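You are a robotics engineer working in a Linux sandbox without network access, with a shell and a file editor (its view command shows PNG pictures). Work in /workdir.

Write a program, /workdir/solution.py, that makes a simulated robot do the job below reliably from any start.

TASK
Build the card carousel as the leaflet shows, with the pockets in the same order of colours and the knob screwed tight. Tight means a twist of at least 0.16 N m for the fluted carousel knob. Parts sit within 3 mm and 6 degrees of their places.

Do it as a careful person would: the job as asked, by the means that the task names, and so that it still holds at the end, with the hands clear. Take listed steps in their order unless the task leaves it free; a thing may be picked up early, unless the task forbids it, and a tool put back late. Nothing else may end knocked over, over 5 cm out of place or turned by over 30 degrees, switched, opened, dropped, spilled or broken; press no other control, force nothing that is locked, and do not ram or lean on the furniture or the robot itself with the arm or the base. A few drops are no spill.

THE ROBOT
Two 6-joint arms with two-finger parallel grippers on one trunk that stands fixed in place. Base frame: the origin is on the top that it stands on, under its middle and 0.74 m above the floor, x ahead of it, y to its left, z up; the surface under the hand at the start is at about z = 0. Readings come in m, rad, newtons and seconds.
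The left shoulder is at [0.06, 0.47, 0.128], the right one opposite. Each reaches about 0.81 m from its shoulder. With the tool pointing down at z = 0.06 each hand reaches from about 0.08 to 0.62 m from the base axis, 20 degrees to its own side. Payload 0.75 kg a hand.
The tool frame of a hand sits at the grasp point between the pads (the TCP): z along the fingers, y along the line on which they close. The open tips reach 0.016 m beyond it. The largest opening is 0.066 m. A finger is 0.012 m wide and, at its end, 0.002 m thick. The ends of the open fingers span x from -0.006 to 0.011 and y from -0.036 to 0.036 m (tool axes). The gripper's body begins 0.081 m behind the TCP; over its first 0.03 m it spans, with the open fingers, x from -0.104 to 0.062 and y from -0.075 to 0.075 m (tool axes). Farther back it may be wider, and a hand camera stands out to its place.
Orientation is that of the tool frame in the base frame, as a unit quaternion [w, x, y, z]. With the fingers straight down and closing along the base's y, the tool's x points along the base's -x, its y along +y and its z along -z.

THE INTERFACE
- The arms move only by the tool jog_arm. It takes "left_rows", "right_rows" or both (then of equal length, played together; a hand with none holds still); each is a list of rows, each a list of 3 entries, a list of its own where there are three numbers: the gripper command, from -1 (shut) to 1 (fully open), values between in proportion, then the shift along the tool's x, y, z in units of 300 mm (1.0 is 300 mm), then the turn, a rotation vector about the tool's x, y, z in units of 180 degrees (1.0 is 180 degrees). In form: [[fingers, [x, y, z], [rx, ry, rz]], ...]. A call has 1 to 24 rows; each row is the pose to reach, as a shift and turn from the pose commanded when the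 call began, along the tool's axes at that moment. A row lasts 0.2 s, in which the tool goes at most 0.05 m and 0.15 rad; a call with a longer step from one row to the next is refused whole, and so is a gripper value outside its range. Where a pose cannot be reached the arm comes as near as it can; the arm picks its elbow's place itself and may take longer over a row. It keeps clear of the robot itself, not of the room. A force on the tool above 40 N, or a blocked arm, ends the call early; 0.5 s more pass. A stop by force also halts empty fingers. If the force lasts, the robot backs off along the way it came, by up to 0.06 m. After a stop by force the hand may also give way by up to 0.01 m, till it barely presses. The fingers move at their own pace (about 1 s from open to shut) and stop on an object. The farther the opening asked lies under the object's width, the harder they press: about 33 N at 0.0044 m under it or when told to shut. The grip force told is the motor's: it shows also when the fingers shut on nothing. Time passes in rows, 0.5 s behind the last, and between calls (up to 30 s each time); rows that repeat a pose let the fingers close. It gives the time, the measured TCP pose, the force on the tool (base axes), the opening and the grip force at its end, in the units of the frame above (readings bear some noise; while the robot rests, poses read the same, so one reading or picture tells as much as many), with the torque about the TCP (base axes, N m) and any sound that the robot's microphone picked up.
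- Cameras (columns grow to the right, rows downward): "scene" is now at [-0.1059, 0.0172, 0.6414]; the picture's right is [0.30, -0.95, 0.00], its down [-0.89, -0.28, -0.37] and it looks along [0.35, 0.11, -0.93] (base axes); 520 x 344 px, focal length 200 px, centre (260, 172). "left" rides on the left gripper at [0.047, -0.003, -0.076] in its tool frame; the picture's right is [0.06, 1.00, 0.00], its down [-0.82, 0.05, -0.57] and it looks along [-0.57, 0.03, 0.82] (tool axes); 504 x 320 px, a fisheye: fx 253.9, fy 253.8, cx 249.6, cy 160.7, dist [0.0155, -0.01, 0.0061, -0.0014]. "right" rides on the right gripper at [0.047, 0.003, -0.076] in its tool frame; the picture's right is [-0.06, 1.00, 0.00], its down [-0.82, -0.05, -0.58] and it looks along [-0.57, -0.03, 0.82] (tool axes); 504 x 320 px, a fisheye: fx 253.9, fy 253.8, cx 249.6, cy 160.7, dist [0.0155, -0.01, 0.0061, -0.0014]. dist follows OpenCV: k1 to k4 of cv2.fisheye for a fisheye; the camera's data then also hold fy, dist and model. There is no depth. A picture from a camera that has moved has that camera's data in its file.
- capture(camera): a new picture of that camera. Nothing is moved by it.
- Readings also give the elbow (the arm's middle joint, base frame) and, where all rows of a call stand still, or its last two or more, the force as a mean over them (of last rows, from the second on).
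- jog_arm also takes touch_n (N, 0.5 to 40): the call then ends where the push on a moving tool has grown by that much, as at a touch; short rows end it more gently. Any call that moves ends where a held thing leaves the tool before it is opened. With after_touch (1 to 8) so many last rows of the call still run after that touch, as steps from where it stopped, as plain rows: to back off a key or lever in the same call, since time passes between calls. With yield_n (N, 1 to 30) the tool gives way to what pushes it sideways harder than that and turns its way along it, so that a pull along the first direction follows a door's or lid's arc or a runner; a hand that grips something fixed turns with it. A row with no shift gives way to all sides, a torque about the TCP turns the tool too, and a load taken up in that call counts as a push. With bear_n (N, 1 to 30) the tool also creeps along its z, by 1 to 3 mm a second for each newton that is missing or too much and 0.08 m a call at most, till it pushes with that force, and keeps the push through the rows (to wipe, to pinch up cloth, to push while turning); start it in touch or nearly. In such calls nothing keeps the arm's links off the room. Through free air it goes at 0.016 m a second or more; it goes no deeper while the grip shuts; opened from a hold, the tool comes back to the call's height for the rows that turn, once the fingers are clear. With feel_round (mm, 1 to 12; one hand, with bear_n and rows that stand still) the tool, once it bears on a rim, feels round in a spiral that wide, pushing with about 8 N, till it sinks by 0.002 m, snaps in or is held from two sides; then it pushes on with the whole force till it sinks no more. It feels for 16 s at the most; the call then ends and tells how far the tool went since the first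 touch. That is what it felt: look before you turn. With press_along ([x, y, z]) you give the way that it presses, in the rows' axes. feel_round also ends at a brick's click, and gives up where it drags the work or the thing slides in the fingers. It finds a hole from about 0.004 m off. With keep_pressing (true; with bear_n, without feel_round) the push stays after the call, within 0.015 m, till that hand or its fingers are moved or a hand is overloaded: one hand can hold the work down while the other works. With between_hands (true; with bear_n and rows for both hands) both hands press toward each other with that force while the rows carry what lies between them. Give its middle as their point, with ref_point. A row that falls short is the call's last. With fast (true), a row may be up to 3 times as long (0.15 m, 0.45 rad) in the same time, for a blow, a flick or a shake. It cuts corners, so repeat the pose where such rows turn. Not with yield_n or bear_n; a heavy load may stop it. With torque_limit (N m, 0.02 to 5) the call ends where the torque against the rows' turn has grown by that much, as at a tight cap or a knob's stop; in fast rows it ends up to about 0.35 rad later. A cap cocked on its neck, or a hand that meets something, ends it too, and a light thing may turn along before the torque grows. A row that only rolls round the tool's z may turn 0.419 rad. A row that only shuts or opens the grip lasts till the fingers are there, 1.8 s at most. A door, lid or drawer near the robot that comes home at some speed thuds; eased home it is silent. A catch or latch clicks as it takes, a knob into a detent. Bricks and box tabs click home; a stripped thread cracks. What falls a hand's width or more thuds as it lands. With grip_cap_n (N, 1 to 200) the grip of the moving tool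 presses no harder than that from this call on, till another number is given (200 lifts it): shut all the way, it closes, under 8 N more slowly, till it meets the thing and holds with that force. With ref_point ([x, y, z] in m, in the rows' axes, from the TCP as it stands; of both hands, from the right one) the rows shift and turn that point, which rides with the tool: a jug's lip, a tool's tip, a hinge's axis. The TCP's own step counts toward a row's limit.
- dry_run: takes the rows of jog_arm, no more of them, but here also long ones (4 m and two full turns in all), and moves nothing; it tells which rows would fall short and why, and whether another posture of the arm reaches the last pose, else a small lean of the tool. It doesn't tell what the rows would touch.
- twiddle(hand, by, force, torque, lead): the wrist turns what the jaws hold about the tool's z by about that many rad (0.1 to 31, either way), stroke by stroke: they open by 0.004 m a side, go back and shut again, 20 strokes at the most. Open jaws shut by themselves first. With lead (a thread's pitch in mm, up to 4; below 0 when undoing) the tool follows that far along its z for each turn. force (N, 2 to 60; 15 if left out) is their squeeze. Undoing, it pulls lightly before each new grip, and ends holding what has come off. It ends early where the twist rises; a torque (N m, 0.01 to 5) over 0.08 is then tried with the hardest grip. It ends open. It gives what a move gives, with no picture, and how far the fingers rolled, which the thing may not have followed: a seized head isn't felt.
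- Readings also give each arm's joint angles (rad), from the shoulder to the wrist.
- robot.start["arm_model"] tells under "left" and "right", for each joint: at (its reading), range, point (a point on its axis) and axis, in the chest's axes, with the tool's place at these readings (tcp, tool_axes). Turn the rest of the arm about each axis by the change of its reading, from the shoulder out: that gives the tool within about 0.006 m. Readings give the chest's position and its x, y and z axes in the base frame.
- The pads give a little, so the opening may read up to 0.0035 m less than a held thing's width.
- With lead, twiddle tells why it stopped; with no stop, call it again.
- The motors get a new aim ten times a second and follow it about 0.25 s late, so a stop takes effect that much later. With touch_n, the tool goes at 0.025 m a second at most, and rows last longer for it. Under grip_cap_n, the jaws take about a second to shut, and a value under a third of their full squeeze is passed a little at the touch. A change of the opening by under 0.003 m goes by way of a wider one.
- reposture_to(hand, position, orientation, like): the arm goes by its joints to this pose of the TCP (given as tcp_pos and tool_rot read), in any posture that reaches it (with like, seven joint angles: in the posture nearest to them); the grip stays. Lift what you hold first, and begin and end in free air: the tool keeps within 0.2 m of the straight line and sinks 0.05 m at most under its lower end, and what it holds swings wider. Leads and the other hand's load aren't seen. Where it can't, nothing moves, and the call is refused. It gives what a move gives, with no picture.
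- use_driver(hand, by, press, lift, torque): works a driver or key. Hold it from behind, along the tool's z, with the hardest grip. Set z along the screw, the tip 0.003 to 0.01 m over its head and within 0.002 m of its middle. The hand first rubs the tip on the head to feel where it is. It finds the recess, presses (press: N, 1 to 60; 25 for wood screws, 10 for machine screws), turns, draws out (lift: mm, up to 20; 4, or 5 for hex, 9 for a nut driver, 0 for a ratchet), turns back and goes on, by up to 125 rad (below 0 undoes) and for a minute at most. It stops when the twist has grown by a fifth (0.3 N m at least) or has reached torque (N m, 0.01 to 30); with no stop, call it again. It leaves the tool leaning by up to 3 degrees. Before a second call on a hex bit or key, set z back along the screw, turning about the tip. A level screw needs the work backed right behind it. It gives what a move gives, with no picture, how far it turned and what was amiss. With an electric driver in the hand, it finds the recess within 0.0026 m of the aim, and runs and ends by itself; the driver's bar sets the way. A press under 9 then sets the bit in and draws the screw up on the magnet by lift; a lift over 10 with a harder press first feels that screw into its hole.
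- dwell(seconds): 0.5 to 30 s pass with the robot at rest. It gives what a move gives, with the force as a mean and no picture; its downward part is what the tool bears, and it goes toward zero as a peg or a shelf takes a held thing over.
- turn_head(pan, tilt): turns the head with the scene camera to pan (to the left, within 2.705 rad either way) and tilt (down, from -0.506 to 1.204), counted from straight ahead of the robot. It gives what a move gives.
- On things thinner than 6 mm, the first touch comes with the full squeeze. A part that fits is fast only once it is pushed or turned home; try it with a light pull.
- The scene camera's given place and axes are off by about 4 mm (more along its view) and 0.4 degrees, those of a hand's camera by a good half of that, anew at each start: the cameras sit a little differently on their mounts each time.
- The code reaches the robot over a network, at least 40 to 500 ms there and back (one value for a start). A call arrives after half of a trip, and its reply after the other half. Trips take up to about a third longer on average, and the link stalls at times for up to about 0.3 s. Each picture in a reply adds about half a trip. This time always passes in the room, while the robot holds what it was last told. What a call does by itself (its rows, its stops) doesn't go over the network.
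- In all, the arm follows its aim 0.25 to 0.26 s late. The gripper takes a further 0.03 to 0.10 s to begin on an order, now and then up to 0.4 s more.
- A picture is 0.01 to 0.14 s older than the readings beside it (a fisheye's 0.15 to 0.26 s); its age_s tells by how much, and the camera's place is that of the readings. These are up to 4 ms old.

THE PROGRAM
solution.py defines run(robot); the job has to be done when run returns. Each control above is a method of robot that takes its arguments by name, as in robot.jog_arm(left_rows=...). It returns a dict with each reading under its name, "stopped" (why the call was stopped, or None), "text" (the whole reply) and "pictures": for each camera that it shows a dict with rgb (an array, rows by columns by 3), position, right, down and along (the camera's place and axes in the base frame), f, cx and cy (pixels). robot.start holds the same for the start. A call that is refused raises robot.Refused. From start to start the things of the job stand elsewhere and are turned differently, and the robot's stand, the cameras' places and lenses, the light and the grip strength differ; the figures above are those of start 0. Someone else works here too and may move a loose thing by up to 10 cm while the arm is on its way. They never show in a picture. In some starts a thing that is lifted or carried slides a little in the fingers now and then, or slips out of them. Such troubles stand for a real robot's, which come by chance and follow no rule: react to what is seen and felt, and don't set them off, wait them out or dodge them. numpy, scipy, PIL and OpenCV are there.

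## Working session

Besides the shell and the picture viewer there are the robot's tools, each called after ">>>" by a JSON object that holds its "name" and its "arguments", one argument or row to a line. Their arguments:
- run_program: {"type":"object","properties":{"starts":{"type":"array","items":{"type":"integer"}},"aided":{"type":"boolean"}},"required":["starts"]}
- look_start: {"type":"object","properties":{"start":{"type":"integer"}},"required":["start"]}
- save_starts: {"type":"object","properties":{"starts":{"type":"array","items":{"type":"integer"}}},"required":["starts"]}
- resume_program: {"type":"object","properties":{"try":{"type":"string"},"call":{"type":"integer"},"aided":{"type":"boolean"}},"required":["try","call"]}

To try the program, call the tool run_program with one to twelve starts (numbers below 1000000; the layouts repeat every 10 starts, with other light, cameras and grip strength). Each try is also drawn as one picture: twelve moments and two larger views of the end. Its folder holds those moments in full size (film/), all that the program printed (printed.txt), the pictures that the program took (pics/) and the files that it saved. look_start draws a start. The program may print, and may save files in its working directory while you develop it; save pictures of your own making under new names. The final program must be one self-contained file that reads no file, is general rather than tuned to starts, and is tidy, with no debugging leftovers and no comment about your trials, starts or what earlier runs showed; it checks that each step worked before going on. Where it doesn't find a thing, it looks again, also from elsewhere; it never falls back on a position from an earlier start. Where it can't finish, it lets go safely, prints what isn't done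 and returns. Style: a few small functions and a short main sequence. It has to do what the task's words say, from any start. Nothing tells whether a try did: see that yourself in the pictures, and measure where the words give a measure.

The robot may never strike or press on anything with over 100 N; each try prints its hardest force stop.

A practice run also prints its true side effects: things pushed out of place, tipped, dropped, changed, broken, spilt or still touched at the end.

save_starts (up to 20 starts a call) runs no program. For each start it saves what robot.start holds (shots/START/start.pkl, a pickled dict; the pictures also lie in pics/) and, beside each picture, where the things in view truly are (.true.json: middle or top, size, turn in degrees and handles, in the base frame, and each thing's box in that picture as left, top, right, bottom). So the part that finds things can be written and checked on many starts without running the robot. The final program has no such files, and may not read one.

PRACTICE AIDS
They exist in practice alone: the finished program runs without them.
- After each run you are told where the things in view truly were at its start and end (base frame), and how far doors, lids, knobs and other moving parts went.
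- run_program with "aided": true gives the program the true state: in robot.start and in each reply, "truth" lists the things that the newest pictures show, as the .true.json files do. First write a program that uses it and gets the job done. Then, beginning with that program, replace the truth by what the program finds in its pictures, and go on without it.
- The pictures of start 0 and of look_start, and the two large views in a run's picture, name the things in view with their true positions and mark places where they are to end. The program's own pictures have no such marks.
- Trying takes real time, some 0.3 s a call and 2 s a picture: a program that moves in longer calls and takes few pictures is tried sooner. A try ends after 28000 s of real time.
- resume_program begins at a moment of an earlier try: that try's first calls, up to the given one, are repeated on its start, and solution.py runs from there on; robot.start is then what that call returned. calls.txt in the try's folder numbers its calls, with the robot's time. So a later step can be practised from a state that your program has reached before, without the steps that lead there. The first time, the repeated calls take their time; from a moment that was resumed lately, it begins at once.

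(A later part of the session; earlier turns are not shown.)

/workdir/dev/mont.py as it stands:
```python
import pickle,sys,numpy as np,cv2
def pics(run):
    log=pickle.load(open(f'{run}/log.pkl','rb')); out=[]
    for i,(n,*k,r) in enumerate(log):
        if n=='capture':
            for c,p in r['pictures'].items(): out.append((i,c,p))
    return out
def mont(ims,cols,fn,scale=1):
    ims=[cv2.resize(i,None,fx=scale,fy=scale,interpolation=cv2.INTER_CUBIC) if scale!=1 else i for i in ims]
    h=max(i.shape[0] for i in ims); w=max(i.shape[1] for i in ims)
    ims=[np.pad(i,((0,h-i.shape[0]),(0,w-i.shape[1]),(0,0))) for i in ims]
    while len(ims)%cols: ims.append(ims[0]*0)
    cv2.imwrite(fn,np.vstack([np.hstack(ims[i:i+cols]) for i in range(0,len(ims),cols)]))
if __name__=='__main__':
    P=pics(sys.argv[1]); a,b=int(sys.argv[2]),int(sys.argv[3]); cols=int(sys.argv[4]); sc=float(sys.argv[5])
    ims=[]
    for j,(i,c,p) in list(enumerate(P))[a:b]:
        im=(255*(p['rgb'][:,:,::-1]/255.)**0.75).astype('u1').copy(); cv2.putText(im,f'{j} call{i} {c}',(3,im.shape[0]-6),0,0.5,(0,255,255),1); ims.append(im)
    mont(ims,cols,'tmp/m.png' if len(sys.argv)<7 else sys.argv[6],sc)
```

View /workdir/tmp/m.png

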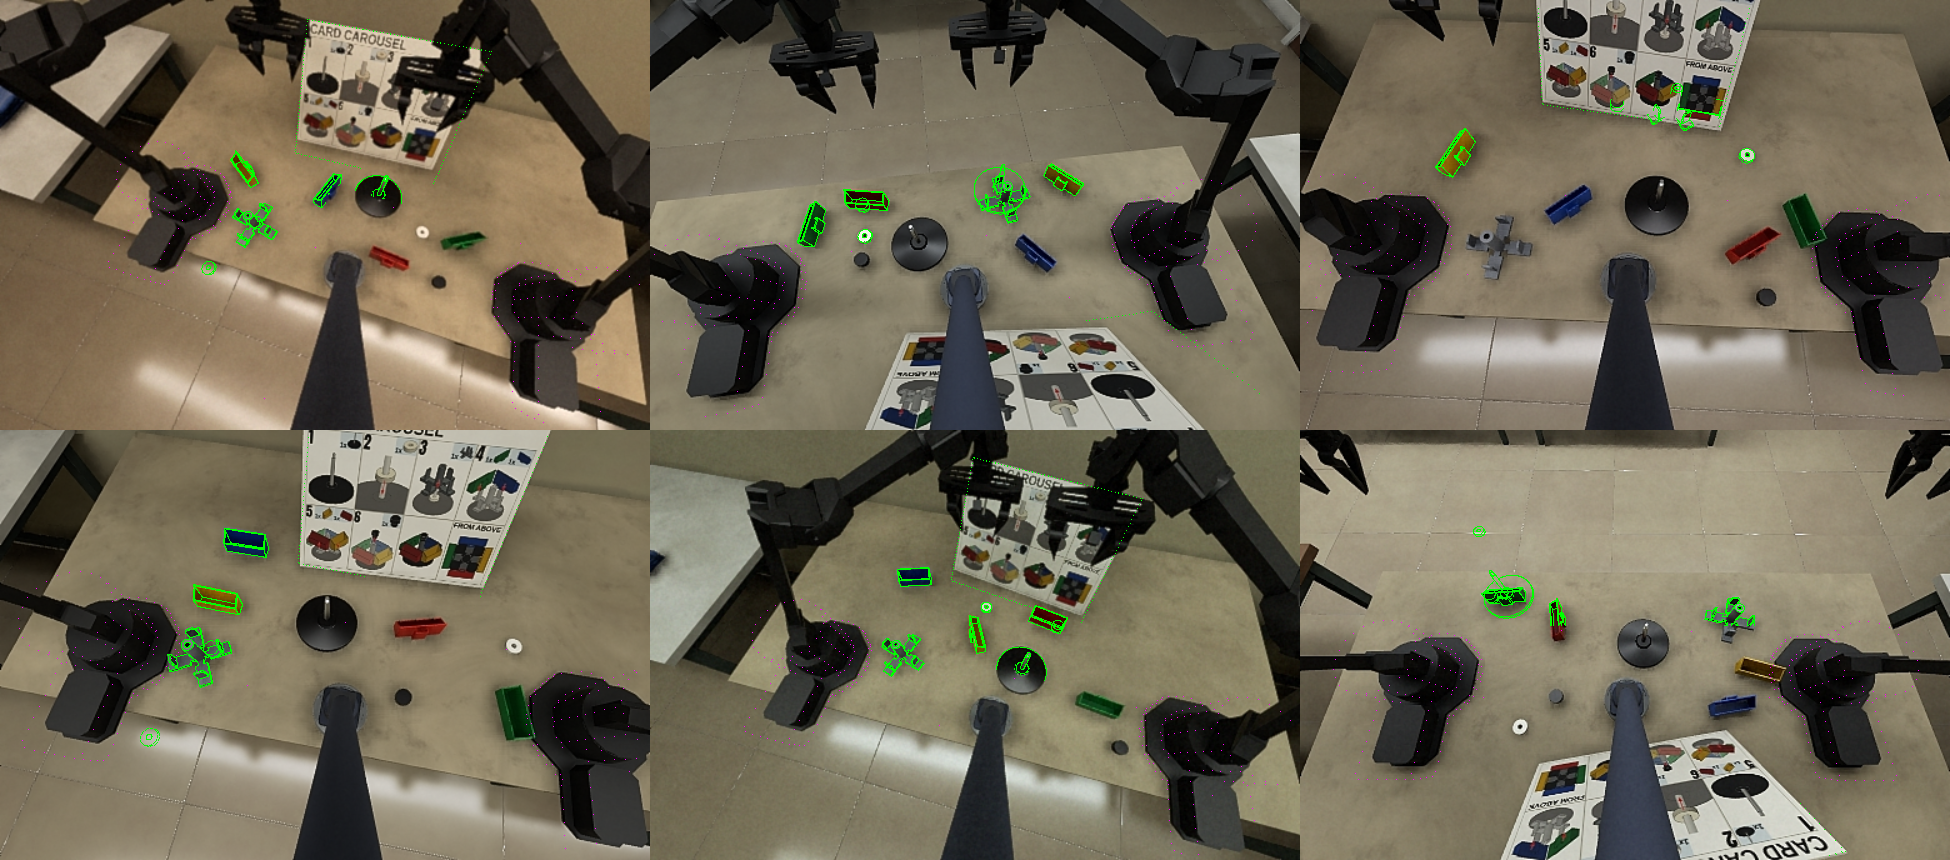

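```bash
cd /workdir && ls -la . src dev tmp | head -120 && cat build.sh
```

```text
.:
total 68
drwxr-xr-x  9 agent agent  4096 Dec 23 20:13 .
drwxr-xr-x 22 root  root   4096 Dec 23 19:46 ..
-rw-r--r--  1 agent agent    42 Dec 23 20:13 build.sh
-rw-r--r--  1 agent agent 18245 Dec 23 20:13 core.py
drwxr-xr-x  3 agent agent  4096 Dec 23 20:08 dev
drwxr-xr-x  2 agent agent  4096 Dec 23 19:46 pics
drwxr-xr-x  6 agent agent  4096 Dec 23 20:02 runs
drwxr-xr-x 22 agent agent  4096 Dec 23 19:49 shots
-rw-r--r--  1 agent agent  1865 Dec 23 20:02 solution.py
drwxr-xr-x  2 agent agent  4096 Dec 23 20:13 src
drwxr-xr-x  3 agent agent  4096 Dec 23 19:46 start0
drwxr-xr-x  2 agent agent  4096 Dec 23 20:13 tmp

dev:
total 40
drwxr-xr-x 3 agent agent 4096 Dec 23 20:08 .
drwxr-xr-x 9 agent agent 4096 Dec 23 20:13 ..
drwxr-xr-x 2 agent agent 4096 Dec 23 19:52 __pycache__
-rw-r--r-- 1 agent agent 5392 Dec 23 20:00 ba.py
-rw-r--r-- 1 agent agent  491 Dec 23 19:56 crop.py
-rw-r--r-- 1 agent agent 2205 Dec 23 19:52 devlib.py
-rw-r--r-- 1 agent agent 6763 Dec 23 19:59 geo.py
-rw-r--r-- 1 agent agent 1088 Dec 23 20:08 mont.py

src:
total 28
drwxr-xr-x 2 agent agent  4096 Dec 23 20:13 .
drwxr-xr-x 9 agent agent  4096 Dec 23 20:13 ..
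-rw-r--r-- 1 agent agent  7532 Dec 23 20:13 a_geometry.py
-rw-r--r-- 1 agent agent 10713 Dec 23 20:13 b_vision.py

tmp:
total 212476
drwxr-xr-x 2 agent agent     4096 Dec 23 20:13 .
drwxr-xr-x 9 agent agent     4096 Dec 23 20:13 ..
-rw-r--r-- 1 agent agent 56077202 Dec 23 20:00 ba.pkl
-rw-r--r-- 1 agent agent 56077247 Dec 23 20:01 ba2.pkl
-rw-r--r-- 1 agent agent     1600 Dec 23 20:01 ba2.py
-rw-r--r-- 1 agent agent 58340006 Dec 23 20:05 ba3.pkl
-rw-r--r-- 1 agent agent     1001 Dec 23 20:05 ba3.py
-rw-r--r-- 1 agent agent  1873627 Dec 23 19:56 c.png
-rw-r--r-- 1 agent agent  1873627 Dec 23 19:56 c1.png
-rw-r--r-- 1 agent agent     1561 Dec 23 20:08 fing.py
-rw-r--r-- 1 agent agent     2432 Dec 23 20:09 fing2.py
-rw-r--r-- 1 agent agent 21803870 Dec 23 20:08 fingv.pkl
-rw-r--r-- 1 agent agent     1069 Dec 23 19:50 leaf.py
-rw-r--r-- 1 agent agent  2993356 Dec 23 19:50 leafs.png
-rw-r--r-- 1 agent agent  2274495 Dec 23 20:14 m.png
-rw-r--r-- 1 agent agent  3332959 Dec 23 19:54 m1.png
-rw-r--r-- 1 agent agent  1949594 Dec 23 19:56 m2.png
-rw-r--r-- 1 agent agent  3016121 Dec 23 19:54 m3.png
-rw-r--r-- 1 agent agent  3455139 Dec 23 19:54 m4.png
-rw-r--r-- 1 agent agent      760 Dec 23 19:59 ov.py
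-rw-r--r-- 1 agent agent  1633061 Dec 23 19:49 s0.png
-rw-r--r-- 1 agent agent  2811670 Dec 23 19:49 scenes.png
-rw-r--r-- 1 agent agent     1553 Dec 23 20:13 t_scene.py
cd /workdir; cat src/[a-z]_*.py > core.py
```

```bash
cd /workdir && cat src/a_geometry.py
```

```text
"""Builds the card carousel: foot, thrust ring, hub, four pockets, knob.

Every part has an edge model. The scene camera finds the parts roughly; the hand cameras then
fit the models to both the held part and its seat, and the arm is steered by the difference.
"""
import cv2
import numpy as np
from numpy.linalg import inv, norm
from scipy.spatial.transform import Rotation

MM = 0.001
DEG = np.pi / 180


class Trouble(Exception):
    """A step did not work out."""


# ---------------------------------------------------------------- poses and shapes

def unit(v):
    return v / norm(v, axis=-1, keepdims=True)


def pose(at=(0, 0, 0), turn=(0, 0, 0)):
    """4 x 4 pose from a position and a rotation (vector or matrix)."""
    out = np.eye(4)
    out[:3, :3] = turn if np.ndim(turn) == 2 else Rotation.from_rotvec(turn).as_matrix()
    out[:3, 3] = at
    return out


def flat(x, y, z=0.0, yaw=0.0):
    return pose((x, y, z), (0, 0, yaw))


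def raised(T, height):
    return flat(0, 0, height) @ T


def carry(T, points):
    return points @ T[:3, :3].T + T[:3, 3]


def rotvec(T):
    return Rotation.from_matrix(T[:3, :3]).as_rotvec()


def twist(T):
    return np.r_[T[:3, 3], rotvec(T)]


def yaw_of(T):
    return np.arctan2(T[1, 0], T[0, 0])


def wrap(angle, period=2 * np.pi):
    return (angle + period / 2) % period - period / 2


def levelling(T):
    """The smallest rotation that stands T's z axis upright."""
    axis = np.cross(T[:3, 2], (0, 0, 1))
    return pose(turn=axis * np.arctan2(norm(axis), T[2, 2]) / (norm(axis) + 1e-12))[:3, :3]


def rect(x0, x1, y0, y1, z):
    return np.array([(x0, y0, z), (x1, y0, z), (x1, y1, z), (x0, y1, z)], float)


def circle(r, z, n=40):
    a = np.arange(n) * 2 * np.pi / n
    return np.c_[r * np.cos(a), r * np.sin(a), np.full(n, z)]


def box(x0, x1, y0, y1, z0, z1):
    return np.array([rect(x0, x1, y0, y1, z0), rect(x0, x1, y0, y1, z1)])


def cone(r0, z0, r1, z1, n=40):
    return np.array([circle(r0, z0, n), circle(r1, z1, n)])


def slab(x0, x1, outline):
    return np.array([[(x, y, z) for y, z in outline] for x in (x0, x1)], float)


class Shape:
    """Convex solids (two parallel outlines each, in mm), with points along their edges."""

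    def __init__(self, solids, holes=(), spacing=2.0):
        self.faces, edges = [], []
        for a, b in (solid * MM for solid in solids):
            a2, b2, n = np.roll(a, -1, 0), np.roll(b, -1, 0), len(a)
            cap = np.cross(a[1] - a[0], a[2] - a[0])
            normals, on = unit(np.vstack([np.cross(a2 - a, b - a), cap, cap])), np.vstack([a, a[0], b[0]])
            normals *= np.sign(((on - (a + b).mean(0) / 2) * normals).sum(1))[:, None]
            self.faces.append((normals, (normals * on).sum(1)))
            for i in range(n):
                edges += [(a[i], a2[i], normals[i], normals[n]), (b[i], b2[i], normals[i], normals[n + 1]),
                          (a[i], b[i], normals[i], normals[i - 1])]
        rims = [(p, q, (0, 0, 1), (0, 0, 0)) for h in holes for p, q in zip(h * MM, np.roll(h * MM, -1, 0))]
        start, end, left, right = np.array(edges + rims).transpose(1, 0, 2)
        length = norm(end - start, axis=1)
        count = np.maximum(1, np.round(length / (spacing * MM))).astype(int)
        e = np.repeat(np.arange(len(count)), count)
        part = np.concatenate([(np.arange(k) + 0.5) / k for k in count])
        points, along = start[e] + (end - start)[e] * part[:, None], unit(end - start)[e]
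        sharp = (left * right).sum(1)[e] < 0.9
        # Probe round each edge point, to drop the seams where two solids join flush.
        a = (np.arange(16)[:, None, None] + 0.5) * np.pi / 8
        probes = points + 0.3 * MM * (np.cos(a) * left[e] + np.sin(a) * np.cross(along, left[e]))
        buried = (self.distance(probes) < 1e-7).sum(0)
        first = np.isin(np.arange(len(e)), np.unique(np.round(points * 2000), axis=0, return_index=True)[1])
        keep = (e >= len(edges)) | np.where(sharp, first & (buried != 8) & (buried < 15), buried <= 8)
        self.points, self.along, self.sharp = points[keep], along[keep], sharp[keep]
        self.left, self.right, self.step = left[e][keep], right[e][keep], (length / count)[e][keep]

    def distance(self, points):
        return np.min([(points @ normals.T - d).max(-1) for normals, d in self.faces], axis=0)

    def hides(self, eye, points, margin=-0.1 * MM):
        """Which points cannot be seen from the eye for this shape, grown by the margin."""
        rays, hidden = points - eye, np.zeros(len(points), bool)
        for normals, d in self.faces:
            slope = rays @ normals.T + 1e-12
            t = (d + margin - normals @ eye) / slope
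            hidden |= np.where(slope < 0, t, 0).max(1).clip(0) < np.where(slope > 0, t, 1).min(1).clip(max=0.998)
        return hidden

    def seen_from(self, eye):
        left, right = (((eye - self.points) * n).sum(1) > 0 for n in (self.left, self.right))
        i = np.flatnonzero(np.where(self.sharp, left | right, left != right))
        return i[~self.hides(eye, self.points[i])]


# ---------------------------------------------------------------- the kit and the robot's body

def hub_solids():
    arm = [box(10, 20.4, -5.7, 5.7, 0, 7.4), box(20.4, 64, -12.5, 12.5, 0, 7.4),
           slab(46.1, 49.7, [(-9.7, 7.4), (9.7, 7.4), (9.7, 35), (7, 39.2), (-7, 39.2), (-9.7, 35)])]
    return [cone(11.8, 0, 11.8, 70)] + [carry(flat(0, 0, 0, k * 90 * DEG), s) for k in range(4) for s in arm]


def pocket_solids():
    end = [(-6.6, 0), (17.1, 0), (17.1, 27.7), (-6.6, 44.6)]
    return [box(-48, 48, -8.7, -6.6, 0, 50), box(-45.9, 45.9, 15, 17.1, 0, 27.7), box(-45.9, 45.9, -6.6, 15, 0, 2),
            slab(-48, -45.9, end), slab(45.9, 48, end), box(-13.3, 13.3, -16.8, -14.2, 0, 33.5),
            box(-13.3, -10.8, -14.2, -8.7, 0, 33.5), box(10.8, 13.3, -14.2, -8.7, 0, 33.5)]


def finger_solids(gap):
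    """Both fingers in the tool frame, for a gap in m."""
    one = [np.array([rect(-1.5, 8.8, 0, 0.1, 16.4), rect(-27, 24.4, 6.3, 32, -60)]), box(0, 30, 3, 34, -64, -41)]
    return [(s + (0, gap / MM / 2, 0)) * (1, side, 1) for s in one for side in (1, -1)]


FOOT = Shape([cone(66, 0, 66, 9.2, 90), cone(66, 9.2, 18.9, 16, 90), cone(18.9, 16, 16.1, 21.5),
              cone(5, 21.5, 5, 102, 24), cone(3.5, 102, 3.5, 114, 24)])
RING = Shape([cone(16, 0, 16, 8.2)], holes=[circle(5.4, 8.2)])
HUB = Shape(hub_solids(), holes=[circle(5.3, 70)])
POCKET = Shape(pocket_solids())
KNOB = Shape([cone(10.7, 0, 10.7, 13), cone(15.4, 13, 15.4, 27)])
LEAFLET = Shape([slab(-210, 210, [(-96, 0), (-95, 0), (96, 265), (95, 265)])], spacing=8)
MAST = Shape([cone(52, 0, 52, 60, 12), box(-35, 30, -35, 35, 60, 140),
              np.array([rect(-25, 20, -22, 22, 140), rect(-130, -85, -22, 22, 600)])], spacing=20)
ARM_BASE = Shape([cone(115, 0, 115, 15, 12), cone(75, 15, 75, 170, 12), box(-220, 0, -55, 55, 0, 70)], spacing=20)

FINGER_OUTLINE = MM * np.array([[(17.2, 17.4, -25), (8.8, -0.14, 16.44)], [(8.8, 0, 16.44), (-1.5, 0, 16.44)],
                                [(-1.5, 0, 16.44), (-15.2, 3.43, -25)]])
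CAMERA_MOUNT = {'left': pose((0.047, -0.0028, -0.076), (-0.4900, -0.4612, 1.4595)),
                'right': pose((0.047, 0.0028, -0.076), (-0.4688, -0.4977, 1.5743))}
COLOURS = ('red', 'yellow', 'green', 'blue')
SHAPES = {'leaflet': LEAFLET, 'foot': FOOT, 'ring': RING, 'hub': HUB, 'knob': KNOB, **dict.fromkeys(COLOURS, POCKET)}
SYMMETRY = {FOOT: 0, RING: 0, KNOB: 0, HUB: 90 * DEG, POCKET: 360 * DEG, LEAFLET: 360 * DEG}
```

```bash
cd /workdir && cat src/b_vision.py && cat tmp/t_scene.py && cat dev/devlib.py
```

```text
# ---------------------------------------------------------------- fitting shapes to pictures

class View:
    """A picture, the camera's pose, and the shapes (shape, pose) that may stand in the way."""

    def __init__(self, picture, camera=None):
        self.lens, self.screens = picture, []
        self.told = pose(picture['position'], Rotation.from_matrix(
            np.c_[picture['right'], picture['down'], picture['along']]).as_matrix())
        self.camera = self.told if camera is None else camera
        self.image = cv2.GaussianBlur(picture['rgb'].astype(np.float32), (0, 0), 0.5)
        smooth = cv2.GaussianBlur(self.image, (0, 0), 1.0)
        self.slopes = [cv2.Sobel(smooth, -1, *d) / 8 for d in ((1, 0), (0, 1))]
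        self.size = np.array(self.image.shape[1::-1])

    def project(self, points):
        lens, p = self.lens, carry(inv(self.camera), points)
        if 'dist' in lens:
            r = norm(p[..., :2], axis=-1) + 1e-12
            angle = np.arctan2(r, p[..., 2])
            scale = angle * np.polyval(np.r_[lens['dist'][::-1], 1], angle ** 2) / r
        else:
            scale = 1 / p[..., 2].clip(1e-3)
        return p[..., :2] * scale[..., None] * (lens['f'], lens.get('fy', lens['f'])) + (lens['cx'], lens['cy'])

    def sample(self, pixels, image=None):
        pixels = pixels.astype(np.float32)
        return cv2.remap(self.image if image is None else image, pixels[..., 0], pixels[..., 1],
                         cv2.INTER_CUBIC, borderMode=cv2.BORDER_REPLICATE)

    def shows(self, points):
        pixels = self.project(points)
        ok = ((pixels > 3) & (pixels < self.size - 4)).all(1) & (norm(pixels - self.size / 2, axis=1) < 270)
        for shape, T in self.screens:
            ok[ok] = ~shape.hides(carry(inv(T), self.camera[:3, 3]), carry(inv(T), points[ok]), 0.8 * MM)
        return ok

    def outline(self, shape, T):
        """The visible edge points of a shape: places, pixels, normals in the picture, weights."""
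        i = shape.seen_from(carry(inv(T), self.camera[:3, 3]))
        i = i[self.shows(carry(T, shape.points[i]))]
        return self.edge_marks(carry(T, shape.points[i]), shape.along[i] @ T[:3, :3].T * shape.step[i, None])

    def edge_marks(self, points, steps):
        pixels = self.project(points)
        along = (self.project(points + steps / 10) - pixels) * 10
        return points, pixels, unit(along)[:, ::-1] * (1, -1), (norm(along, axis=1) / 3).clip(max=1)

    def edge_offsets(self, pixels, normals, spread):
        """How far along each normal the likeliest edge lies (px), and how strong it is."""
        s = np.arange(-int(2.5 * spread) - 2, int(2.5 * spread) + 2.1, 0.5)
        line = pixels[:, None] + s[:, None] * normals[:, None]
        profile = np.mean([self.sample(line + k * normals[:, None, ::-1] * (1, -1)) for k in (-1, 0, 1)], axis=0)
        slope = norm(profile[:, 2:] - profile[:, :-2], axis=-1)
        before, here, after, s = slope[:, :-2], slope[:, 1:-1], slope[:, 2:], s[2:-2]
        merit = ((here > before) & (here >= after)) * np.sqrt(here) * np.exp(-0.5 * (s / spread) ** 2)
        best = np.arange(len(pixels)), merit.argmax(1)
        fine = 0.25 * (before - after)[best] / (before - 2 * here + after)[best].clip(max=-1e-6)
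        return s[best[1]] + fine.clip(-0.5, 0.5), here[best] * (merit[best] > 0)


def refine(view, marks, T, slack, spreads=(3, 3, 2, 2, 1.5, 1.2, 1.2, 1.2), prior=None):
    """Moves pose T till the edge marks(T) lie on the picture's edges.

    The slack is the doubt in the prior pose (3 shifts, 3 turns, in its own axes).
    Returns the pose and the share of the edges that were found in their places.
    """
    prior, stiffness, share = T if prior is None else prior, 1 / np.square(slack), 0.0
    for spread in spreads:
        points, pixels, normals, weight = marks(T)
        if weight.sum() < 6:
            return T, 0.0
        offset, strength = view.edge_offsets(pixels, normals, spread)
        share = np.average((abs(offset) < 0.9) * (strength / 10).clip(max=1) ** 2, weights=weight)
        weight = weight * (strength / 20).clip(max=1) ** 2 / (1 + (2 * offset / spread) ** 2) ** 2
        shift = np.stack([((view.project(points + 1e-6 * axis) - pixels) * normals).sum(1) * 1e6
                          for axis in T[:3, :3].T], axis=1)
        J = np.c_[shift, np.cross(carry(inv(T), points), shift)]
        step = np.linalg.solve(J.T * weight @ J + np.diag(stiffness),
                               J.T @ (weight * offset) + stiffness * twist(inv(T) @ prior))
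        T = T @ pose(step[:3], step[3:])
    return T, share


def guesses(view, shape, poses, reach, count):
    """Slides each pose's outline over the picture by up to reach px; returns the best poses."""
    stride = 1 if reach < 12 else 2
    shifts = np.mgrid[-reach:reach + 1:stride, -reach:reach + 1:stride].reshape(2, -1).T
    found = []
    for T in poses:
        points, pixels, normals, weight = view.outline(shape, T)
        if weight.sum() < 6:
            continue
        i = np.arange(0, len(points), len(points) // 250 + 1)
        u, v = (pixels[i].round().astype(int) + shifts[:, None]).clip(0, view.size - 1).transpose(2, 0, 1)
        slope = norm(view.slopes[0][v, u] * normals[i, :1] + view.slopes[1][v, u] * normals[i, 1:], axis=-1)
        score = np.sqrt(slope.clip(max=25)) @ weight[i] / weight[i].sum()
        middle = points.mean(0)
        per_metre = (view.project(middle + MM * np.eye(3)[:2]) - view.project(middle)).T / MM
        for _ in range(count):
            k = score.argmax()
            found.append((score[k], flat(*np.linalg.solve(per_metre, shifts[k])) @ T))
            score[norm(shifts - shifts[k], axis=1) < 4] = 0
    return [T for _, T in sorted(found, key=lambda f: -f[0])[:count]]


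def fit(view, shape, T, slack, reach=0, yaws=(0,), count=3):
    """The pose near T at which the shape matches the picture best, and the share of edges found."""
    slack = np.array(slack, float)
    if not SYMMETRY[shape]:
        slack[5], yaws = 1e-4, (0,)
    starts = guesses(view, shape, [T @ flat(0, 0, 0, a) for a in yaws], reach, count) if reach else [T]
    return max((refine(view, lambda P: view.outline(shape, P), S, slack) for S in starts),
               key=lambda f: f[1], default=(T, 0.0))


def find_mount(picture, side, gap):
    """Where the hand's camera truly sits in the tool frame, from the outline of the open fingers."""
    view, part = View(picture, CAMERA_MOUNT[side]), np.linspace(0.06, 0.94, 16)[:, None, None]
    start, end = FINGER_OUTLINE.transpose(1, 0, 2) + (0, gap / 2, 0)
    points = (start + part * (end - start)).reshape(-1, 3)
    steps = np.tile((end - start) / 16, (16, 1))
    points, steps = (carry(inv(view.camera), np.r_[a, a * (1, -1, 1)]) for a in (points, steps))
    steps -= inv(view.camera)[:3, 3]
    nominal, slack = view.camera, np.array([3 * MM] * 3 + [0.1 * DEG] * 3)
    marks = lambda T: view.edge_marks(carry(T, points), steps @ T[:3, :3].T)
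    T, share = refine(view, marks, nominal, slack, spreads=[10] * 3 + [5] * 3 + [2] * 3 + [1.2] * 3)
    return nominal @ inv(T) @ nominal, share


# ---------------------------------------------------------------- finding the parts on the table

TABLE_GRID = np.stack(np.meshgrid(np.arange(-0.16, 0.52, 0.004), np.arange(-0.52, 0.52, 0.004), indexing='ij'), -1)
LOOKS = {'foot': (0.066, 0.010), 'ring': (0.016, 0.008), 'hub': (0.05, 0.02), 'knob': (0.016, 0.02),
         **dict.fromkeys(COLOURS, (0.03, 0.025))}  # radius and height of the patch that a part shows
HUES = {'red': 0, 'yellow': 48, 'green': 135, 'blue': 225}
TABLE_COLOUR = np.array([165, 150, 122])


def top_view(view, image, height):
    return view.sample(view.project(np.dstack([TABLE_GRID, np.full(TABLE_GRID.shape[:2], height)])), image)


def likeness(view, name):
    """0 to 1 for each pixel: has it the part's colour, judged against that of the table?"""
    middle = (abs(TABLE_GRID - (0.13, 0)) < (0.16, 0.3)).all(-1)
    ratio = view.image / np.median(top_view(view, view.image, 0)[middle], axis=0)
    level = ratio.mean(-1)
    hue, saturation, value = cv2.split(cv2.cvtColor((ratio * TABLE_COLOUR).astype(np.float32), cv2.COLOR_RGB2HSV))
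    if name in HUES:
        score = np.minimum((saturation - 0.45) * 6, 3 - abs(wrap(hue - HUES[name], 360)) / 10) * (value > 25)
    elif name == 'hub':
        score = np.minimum(((ratio[..., 2] - ratio[..., 0]) / level.clip(0.2) - 0.08) * 7, (level - 0.3) * 8)
        score = np.minimum(score, (0.45 - saturation) * 8)
    elif name in ('ring', 'leaflet'):
        score = np.minimum((ratio[..., 2] - 1.15) * 5, (level - 1.05) * 8)
    else:
        score = np.minimum((0.7 - level) * 5, (0.6 - saturation) * 8 + (level < 0.2) * 8)
    return score.clip(0, 1).astype(np.float32)


def find_leaflet(view):
    """The leaflet leans ahead of the robot or behind it: the bright sheet with the right outline."""
    bright = cv2.morphologyEx(likeness(view, 'leaflet'), cv2.MORPH_CLOSE, np.ones((15, 15)))
    u, v = np.meshgrid(np.arange(-0.225, 0.23, 0.01), np.arange(-0.045, 0.7, 0.03))
    sheet = np.stack([u, 0.191 * v - 0.096, 0.265 * v], -1).reshape(-1, 3)
    inside = ((abs(u) < 0.21) & (v > 0)).ravel()
    tries = [flat(ahead * x, y, 0, (yaw - ahead * 90) * DEG) for ahead in (1, -1) for x in np.arange(0.15, 0.65, 0.015)
             for y in np.arange(-0.25, 0.25, 0.02) for yaw in range(-20, 21, 5)]

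    def contrast(T):
        pixels = view.project(carry(T, sheet))
        seen = ((pixels > 0) & (pixels < view.size)).all(1)
        values = view.sample(pixels[None], bright)[0] * seen
        return values[inside].mean() - values[~inside].mean()

    return fit(view, LEAFLET, max(tries, key=contrast), ON_TABLE, 8, np.arange(-4, 5, 2) * DEG)


ON_TABLE = (0.02, 0.02, 1e-4, 1e-4, 1e-4, 0.3)


def find_part(view, name):
    """Looks for a loose part in a scene picture: patches of its colour, checked against its shape."""
    (radius, height), shape = LOOKS[name], SHAPES[name]
    patch = top_view(view, likeness(view, name), height)
    spots = np.c_[TABLE_GRID.reshape(-1, 2), np.full(patch.size, height)]
    blur = lambda r: cv2.GaussianBlur(patch, (0, 0), r / 0.004)
    response = blur(0.6 * radius) - blur(1.3 * radius)
    peaks = np.flatnonzero((response == cv2.dilate(response, np.ones((9, 9)))) & (response > 0.06))
    peaks = peaks[view.shows(spots[peaks])]
    yaws = np.arange(0, SYMMETRY[shape] + 1e-3, 10 * DEG)
    found = []
    for k in sorted(peaks, key=lambda k: -response.flat[k])[:4]:
        T, share = fit(view, shape, flat(*spots[k, :2]), ON_TABLE, 7, yaws, count=5)
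        found.append((T, share, response.flat[k]))
    return found
import sys,pickle,json,time; sys.path[:0]=['.','dev']
from core import *
from mont import mont
np.set_printoptions(precision=3,suppress=True,linewidth=200)
KEY={'foot':'foot','ring':'ring','hub':'hub','knob':'knob','leaflet':'leaflet',**{c:c for c in COLOURS}}
ims=[]
for i in map(int,sys.argv[1:]):
    s=pickle.load(open(f'shots/{i}/start.pkl','rb')); tr=json.load(open(f'shots/{i}/pics/000_scene.true.json'))['things']
    t0=time.time(); v=View(s['pictures']['scene']); v.screens=[(MAST,np.eye(4))]+[(ARM_BASE,flat(.06,y)) for y in (.47,-.47)]
    im=cv2.resize(s['pictures']['scene']['rgb'][:,:,::-1],None,fx=1.25,fy=1.25)
    def dr(sh,T,c):
        for q in v.outline(sh,T)[1]: cv2.circle(im,tuple(((q+.1)*1.25).round().astype(int).tolist()),0,c,-1)
    L,sh=find_leaflet(v); print(i,'leaflet',L[:2,3],round(yaw_of(L)/DEG),round(sh,2),[(t['centre'],t['yaw']) for t in tr if t['name']=='leaflet'],round(time.time()-t0,1),[round(find_mount(s['pictures'][c],c,.066)[1],2) for c in ('left','right')]); dr(LEAFLET,L,(0,255,0))
    sc=v.screens; v.screens=[]
    for a,b in sc: dr(a,b,(255,0,255))
    v.screens=sc+[(LEAFLET,L)]
    for n in LOOKS:
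        f=find_part(v,n); t=[t for t in tr if n in t['name']][0]; out=[]
        for T,sh,r in f:
            e=(T[:2,3]-t['centre'][:2])*1000; ye=wrap(yaw_of(T)/DEG-t['yaw']-180,SYMMETRY[SHAPES[n]]/DEG or 1e-9)
            out.append(f'[{norm(e):.0f}mm {ye:.0f}d s{sh:.2f} r{r:.2f}]')
        if f: dr(SHAPES[n],f[0][0],(0,255,0))
        print('   ',n,*out)
    ims.append(im)
mont(ims,3,'tmp/m.png')
import numpy as np, pickle, os, sys
from scipy.spatial.transform import Rotation as Rot
def quat(q): return Rot.from_quat([q[1],q[2],q[3],q[0]]).as_matrix()
def toquat(R):
    q=Rot.from_matrix(R).as_quat(); return [float(q[3]),*map(float,q[:3])]
def rv(v): return Rot.from_rotvec(v).as_matrix()
def down(yaw,lean=0):
    """camera sits behind, looks toward heading yaw; lean>0 tips the fingers toward the camera side"""
    return rv([0,0,yaw])@np.diag([-1.,1,-1])@rv([0,lean,0])
class Logged:
    def __init__(s,robot):
        s._r=robot; s.start=robot.start; s.Refused=robot.Refused; s.log=[('start',{},robot.start)]
    def __getattr__(s,n):
        def f(**k):
            r=getattr(s._r,n)(**k); s.log.append((n,k,r)); return r
        return f
    def save(s): pickle.dump(s.log,open('log.pkl','wb'))
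class Arm:
    def __init__(s,robot,side):
        s.r=robot; s.side=side; s.last=robot.start
        s.p=np.array(robot.start[side+'_tcp_pos']); s.R=quat(robot.start[side+'_tool_rot']); s.g=1
    def read(s): return np.array(s.last[s.side+'_tcp_pos']),quat(s.last[s.side+'_tool_rot'])
    def go(s,p=None,R=None,g=None,step=0.04,hold=2,**k):
        p=s.p if p is None else np.array(p,float); R=s.R if R is None else R
        if g is not None: s.g=g
        w=Rot.from_matrix(s.R.T@R).as_rotvec()
        n=max(1,int(np.ceil(max(np.linalg.norm(p-s.p)/step,np.linalg.norm(w)/0.14))))
        poses=[(s.p+(p-s.p)*i/n,s.R@rv(w*i/n)) for i in range(1,n+1)]; poses+=poses[-1:]*hold
        for i in range(0,len(poses),20):
            ch=poses[i:i+20]
            rows=[[float(s.g),(s.R.T@(a-s.p)/0.3).tolist(),(Rot.from_matrix(s.R.T@b).as_rotvec()/np.pi).tolist()] for a,b in ch]
            s.last=s.r.jog_arm(**{s.side+'_rows':rows},**k); s.p,s.R=ch[-1]
            if s.last['stopped']:
                print('STOP',s.last['stopped']); s.p,s.R=s.read(); break
        a,b=s.read()
        e=np.linalg.norm(a-s.p)
        if e>0.02: print('far off',a,s.p,s.last['text'][:300])
        return s.last
    def jump(s,p,R):
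        s.last=s.r.reposture_to(hand=s.side,position=list(map(float,p)),orientation=toquat(R)); s.p=np.array(p,float); s.R=R
    def snap(s): return s.r.capture(camera=s.side)
```

```bash
cd /workdir && sh build.sh && python3 tmp/t_scene.py 0 1 2 3 4 8 2>&1 | tail -70; cat dev/mont.py; cat solution.py
```

```text
0 leaflet [0.409 0.04 ] -88 0.61 [([0.46, 0.045, 0.133], -87.0)] 3.2 [np.float64(0.97), np.float64(0.97)]
    foot [8mm -0d s0.83 r0.44]
    ring [568mm -0d s0.46 r0.37] [447mm 0d s0.56 r0.25] [510mm 0d s0.68 r0.25] [394mm -0d s0.58 r0.23]
    hub [3mm -1d s0.87 r0.32] [135mm 11d s0.45 r0.24] [231mm 22d s0.49 r0.08]
    knob [490mm -0d s0.84 r0.37] [343mm -0d s0.55 r0.27] [291mm -0d s0.55 r0.27] [518mm 0d s0.71 r0.26]
    red
    yellow [2mm 0d s0.88 r0.40]
    green
    blue [4mm -0d s0.76 r0.35]
1 leaflet [-0.186 -0.187] 91 0.27 [] 3.0 [np.float64(1.0), np.float64(1.0)]
    foot [240mm -0d s0.48 r0.14] [194mm -0d s0.42 r0.12]
    ring [7mm 0d s0.84 r0.41] [232mm -0d s0.15 r0.16] [178mm 0d s0.43 r0.14] [334mm -0d s0.25 r0.12]
    hub [7mm 0d s0.91 r0.26] [574mm 25d s0.54 r0.24] [332mm 31d s0.42 r0.22]
    knob [143mm 0d s0.54 r0.42] [391mm 0d s0.82 r0.37] [156mm 0d s0.75 r0.37] [179mm 0d s0.50 r0.33]
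    red [8mm 0d s0.91 r0.44]
    yellow [7mm 1d s0.96 r0.45]
    green [8mm 1d s0.94 r0.40]
    blue
2 leaflet [0.491 0.001] -97 0.78 [([0.48, -0.005, 0.133], -99.0)] 3.5 [np.float64(1.0), np.float64(0.93)]
    foot
    ring [6mm -0d s0.84 r0.39] [729mm -0d s0.34 r0.28] [122mm -0d s0.72 r0.27] [178mm 0d s0.00 r0.24]
    hub [498mm 37d s0.62 r0.19] [571mm -38d s0.22 r0.08] [536mm 33d s0.56 r0.08]
    knob [521mm -0d s0.87 r0.28] [311mm 0d s0.50 r0.26] [280mm 0d s0.56 r0.26] [626mm 0d s0.43 r0.23]
    red [342mm 139d s0.94 r0.28]
    yellow [8mm -0d s0.96 r0.45]
    green
    blue
3 leaflet [ 0.42  -0.057] -92 0.83 [] 3.5 [np.float64(0.97), np.float64(0.93)]
    foot
    ring [752mm -0d s0.48 r0.35] [663mm 0d s0.63 r0.22] [650mm 0d s0.45 r0.20] [400mm -0d s0.47 r0.08]
    hub [6mm 0d s0.91 r0.34] [163mm -39d s0.35 r0.24] [364mm 12d s0.52 r0.20]
    knob [399mm 0d s0.69 r0.35] [270mm -0d s0.44 r0.27] [251mm -0d s0.55 r0.26] [523mm -0d s0.56 r0.25]
    red
    yellow [7mm -0d s0.91 r0.44]
    green
    blue [7mm -0d s0.91 r0.46]
4 leaflet [ 0.461 -0.004] -99 0.62 [([0.487, -0.009, 0.133], -101.0)] 3.0 [np.float64(1.0), np.float64(1.0)]
    foot [4mm -0d s0.92 r0.37] [478mm -0d s0.34 r0.11] [218mm 0d s0.56 r0.09]
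    ring [8mm 0d s0.88 r0.45] [516mm -0d s0.50 r0.28] [406mm 0d s0.55 r0.21] [437mm 0d s0.69 r0.20]
    hub [6mm 1d s0.90 r0.35] [220mm -20d s0.45 r0.27] [256mm 0d s0.40 r0.08] [258mm 34d s0.45 r0.07]
    knob [337mm -0d s0.69 r0.41] [415mm -0d s0.64 r0.39] [588mm 0d s0.82 r0.36] [757mm 0d s0.60 r0.35]
    red [5mm 1d s0.97 r0.45]
    yellow [6mm 1d s0.94 r0.41]
    green
    blue [10mm -1d s0.96 r0.47]
8 leaflet [-0.169 -0.03 ] 103 1.0 [] 1.9 [np.float64(1.0), np.float64(1.0)]
    foot [392mm 0d s0.40 r0.27] [236mm 0d s0.66 r0.14]
    ring [615mm 0d s0.45 r0.22] [615mm -0d s0.37 r0.20] [853mm 0d s0.53 r0.19] [613mm -0d s0.67 r0.17]
    hub [6mm 0d s0.91 r0.26]
    knob [338mm 0d s0.65 r0.35] [464mm -0d s0.82 r0.34] [302mm -0d s0.66 r0.32] [496mm -0d s0.79 r0.30]
    red [3mm -1d s0.94 r0.39]
    yellow
    green [4mm 1d s0.93 r0.31]
    blue
import pickle,sys,numpy as np,cv2
def pics(run):
    log=pickle.load(open(f'{run}/log.pkl','rb')); out=[]
    for i,(n,*k,r) in enumerate(log):
        if n=='capture':
            for c,p in r['pictures'].items(): out.append((i,c,p))
    return out
def mont(ims,cols,fn,scale=1):
    ims=[cv2.resize(i,None,fx=scale,fy=scale,interpolation=cv2.INTER_CUBIC) if scale!=1 else i for i in ims]
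    h=max(i.shape[0] for i in ims); w=max(i.shape[1] for i in ims)
    ims=[np.pad(i,((0,h-i.shape[0]),(0,w-i.shape[1]),(0,0))) for i in ims]
    while len(ims)%cols: ims.append(ims[0]*0)
    cv2.imwrite(fn,np.vstack([np.hstack(ims[i:i+cols]) for i in range(0,len(ims),cols)]))
if __name__=='__main__':
    P=pics(sys.argv[1]); a,b=int(sys.argv[2]),int(sys.argv[3]); cols=int(sys.argv[4]); sc=float(sys.argv[5])
    ims=[]
    for j,(i,c,p) in list(enumerate(P))[a:b]:
        im=(255*(p['rgb'][:,:,::-1]/255.)**0.75).astype('u1').copy(); cv2.putText(im,f'{j} call{i} {c}',(3,im.shape[0]-6),0,0.5,(0,255,255),1); ims.append(im)
    mont(ims,cols,'tmp/m.png' if len(sys.argv)<7 else sys.argv[6],sc)
import sys; sys.path.insert(0,'/workdir/dev')
from devlib import *
def run(robot):
    robot=Logged(robot)
    T={t['name'].split()[0]:np.array(t['centre']) for t in robot.start['truth']}
    L,Rr=Arm(robot,'left'),Arm(robot,'right')
    try:
        Rr.go([0.25,-0.35,0.26])
        R=down(np.radians(-45),np.radians(10)); P=T['grey']+[-0.015,0.015,0.075]
        L.go([*P[:2],0.2],R); L.jump(P+[0,0,0.06],R); L.go(P,R)
        def show(tag):
            a,b=L.read(); print(tag,'t',L.last['t'],'err mm',((a-L.p)*1000).round(1),'deg',np.degrees(Rot.from_matrix(b@L.R.T).as_rotvec()).round(2),'F',L.last['left_wrist_force'],L.last['left_torque'],L.last['left_joint angles'])
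        for ax in range(6):
            for sg in (1,-1):
                d=np.zeros(6); d[ax]=sg
                L.go(P+0.025*d[:3],rv(0.15*d[3:])@R,hold=1); L.go(P,R,hold=3); show(f'from {ax} {sg}'); L.snap()
        for s in (1,2,4,8,16):
            L.last=robot.dwell(seconds=s); show(f'dwell {s}')
        L.snap()
        for ax in range(3):
            for st in (1,1,1,1,2,2,-1,-1,-2,-2,-2):
                d=np.zeros(3); d[ax]=st/1000
                L.go(L.p+d,hold=2); show(f'step {ax} {st} at {((L.p-P)*1000).round()}')
            L.snap()
        for yaw in (-135,-90,0,45):
            for lean in (0,20):
                R=down(np.radians(yaw),np.radians(lean)); L.go(T['grey']+[0,0,0.08]-R[:,2]*0.02+R[:,0]*0.02,R,hold=3); show(f'{yaw} {lean}'); L.snap()
        L.go([0.2,0.1,0.22],down(0))
        for g in (1,-1):
          for yaw in (0,-90):
            L.go([0.2,0.08,0.2],down(np.radians(yaw)),g=g)
            Rr.go([0.2,-0.2,0.25],down(np.radians(90),np.radians(-30)));Rr.go([0.2,-0.1,0.2],down(np.radians(90),np.radians(-55)),hold=4); Rr.snap(); L.snap()
            Rr.go([0.2,-0.2,0.25],down(np.radians(90),np.radians(-30)))
    finally:
        robot.save()
```

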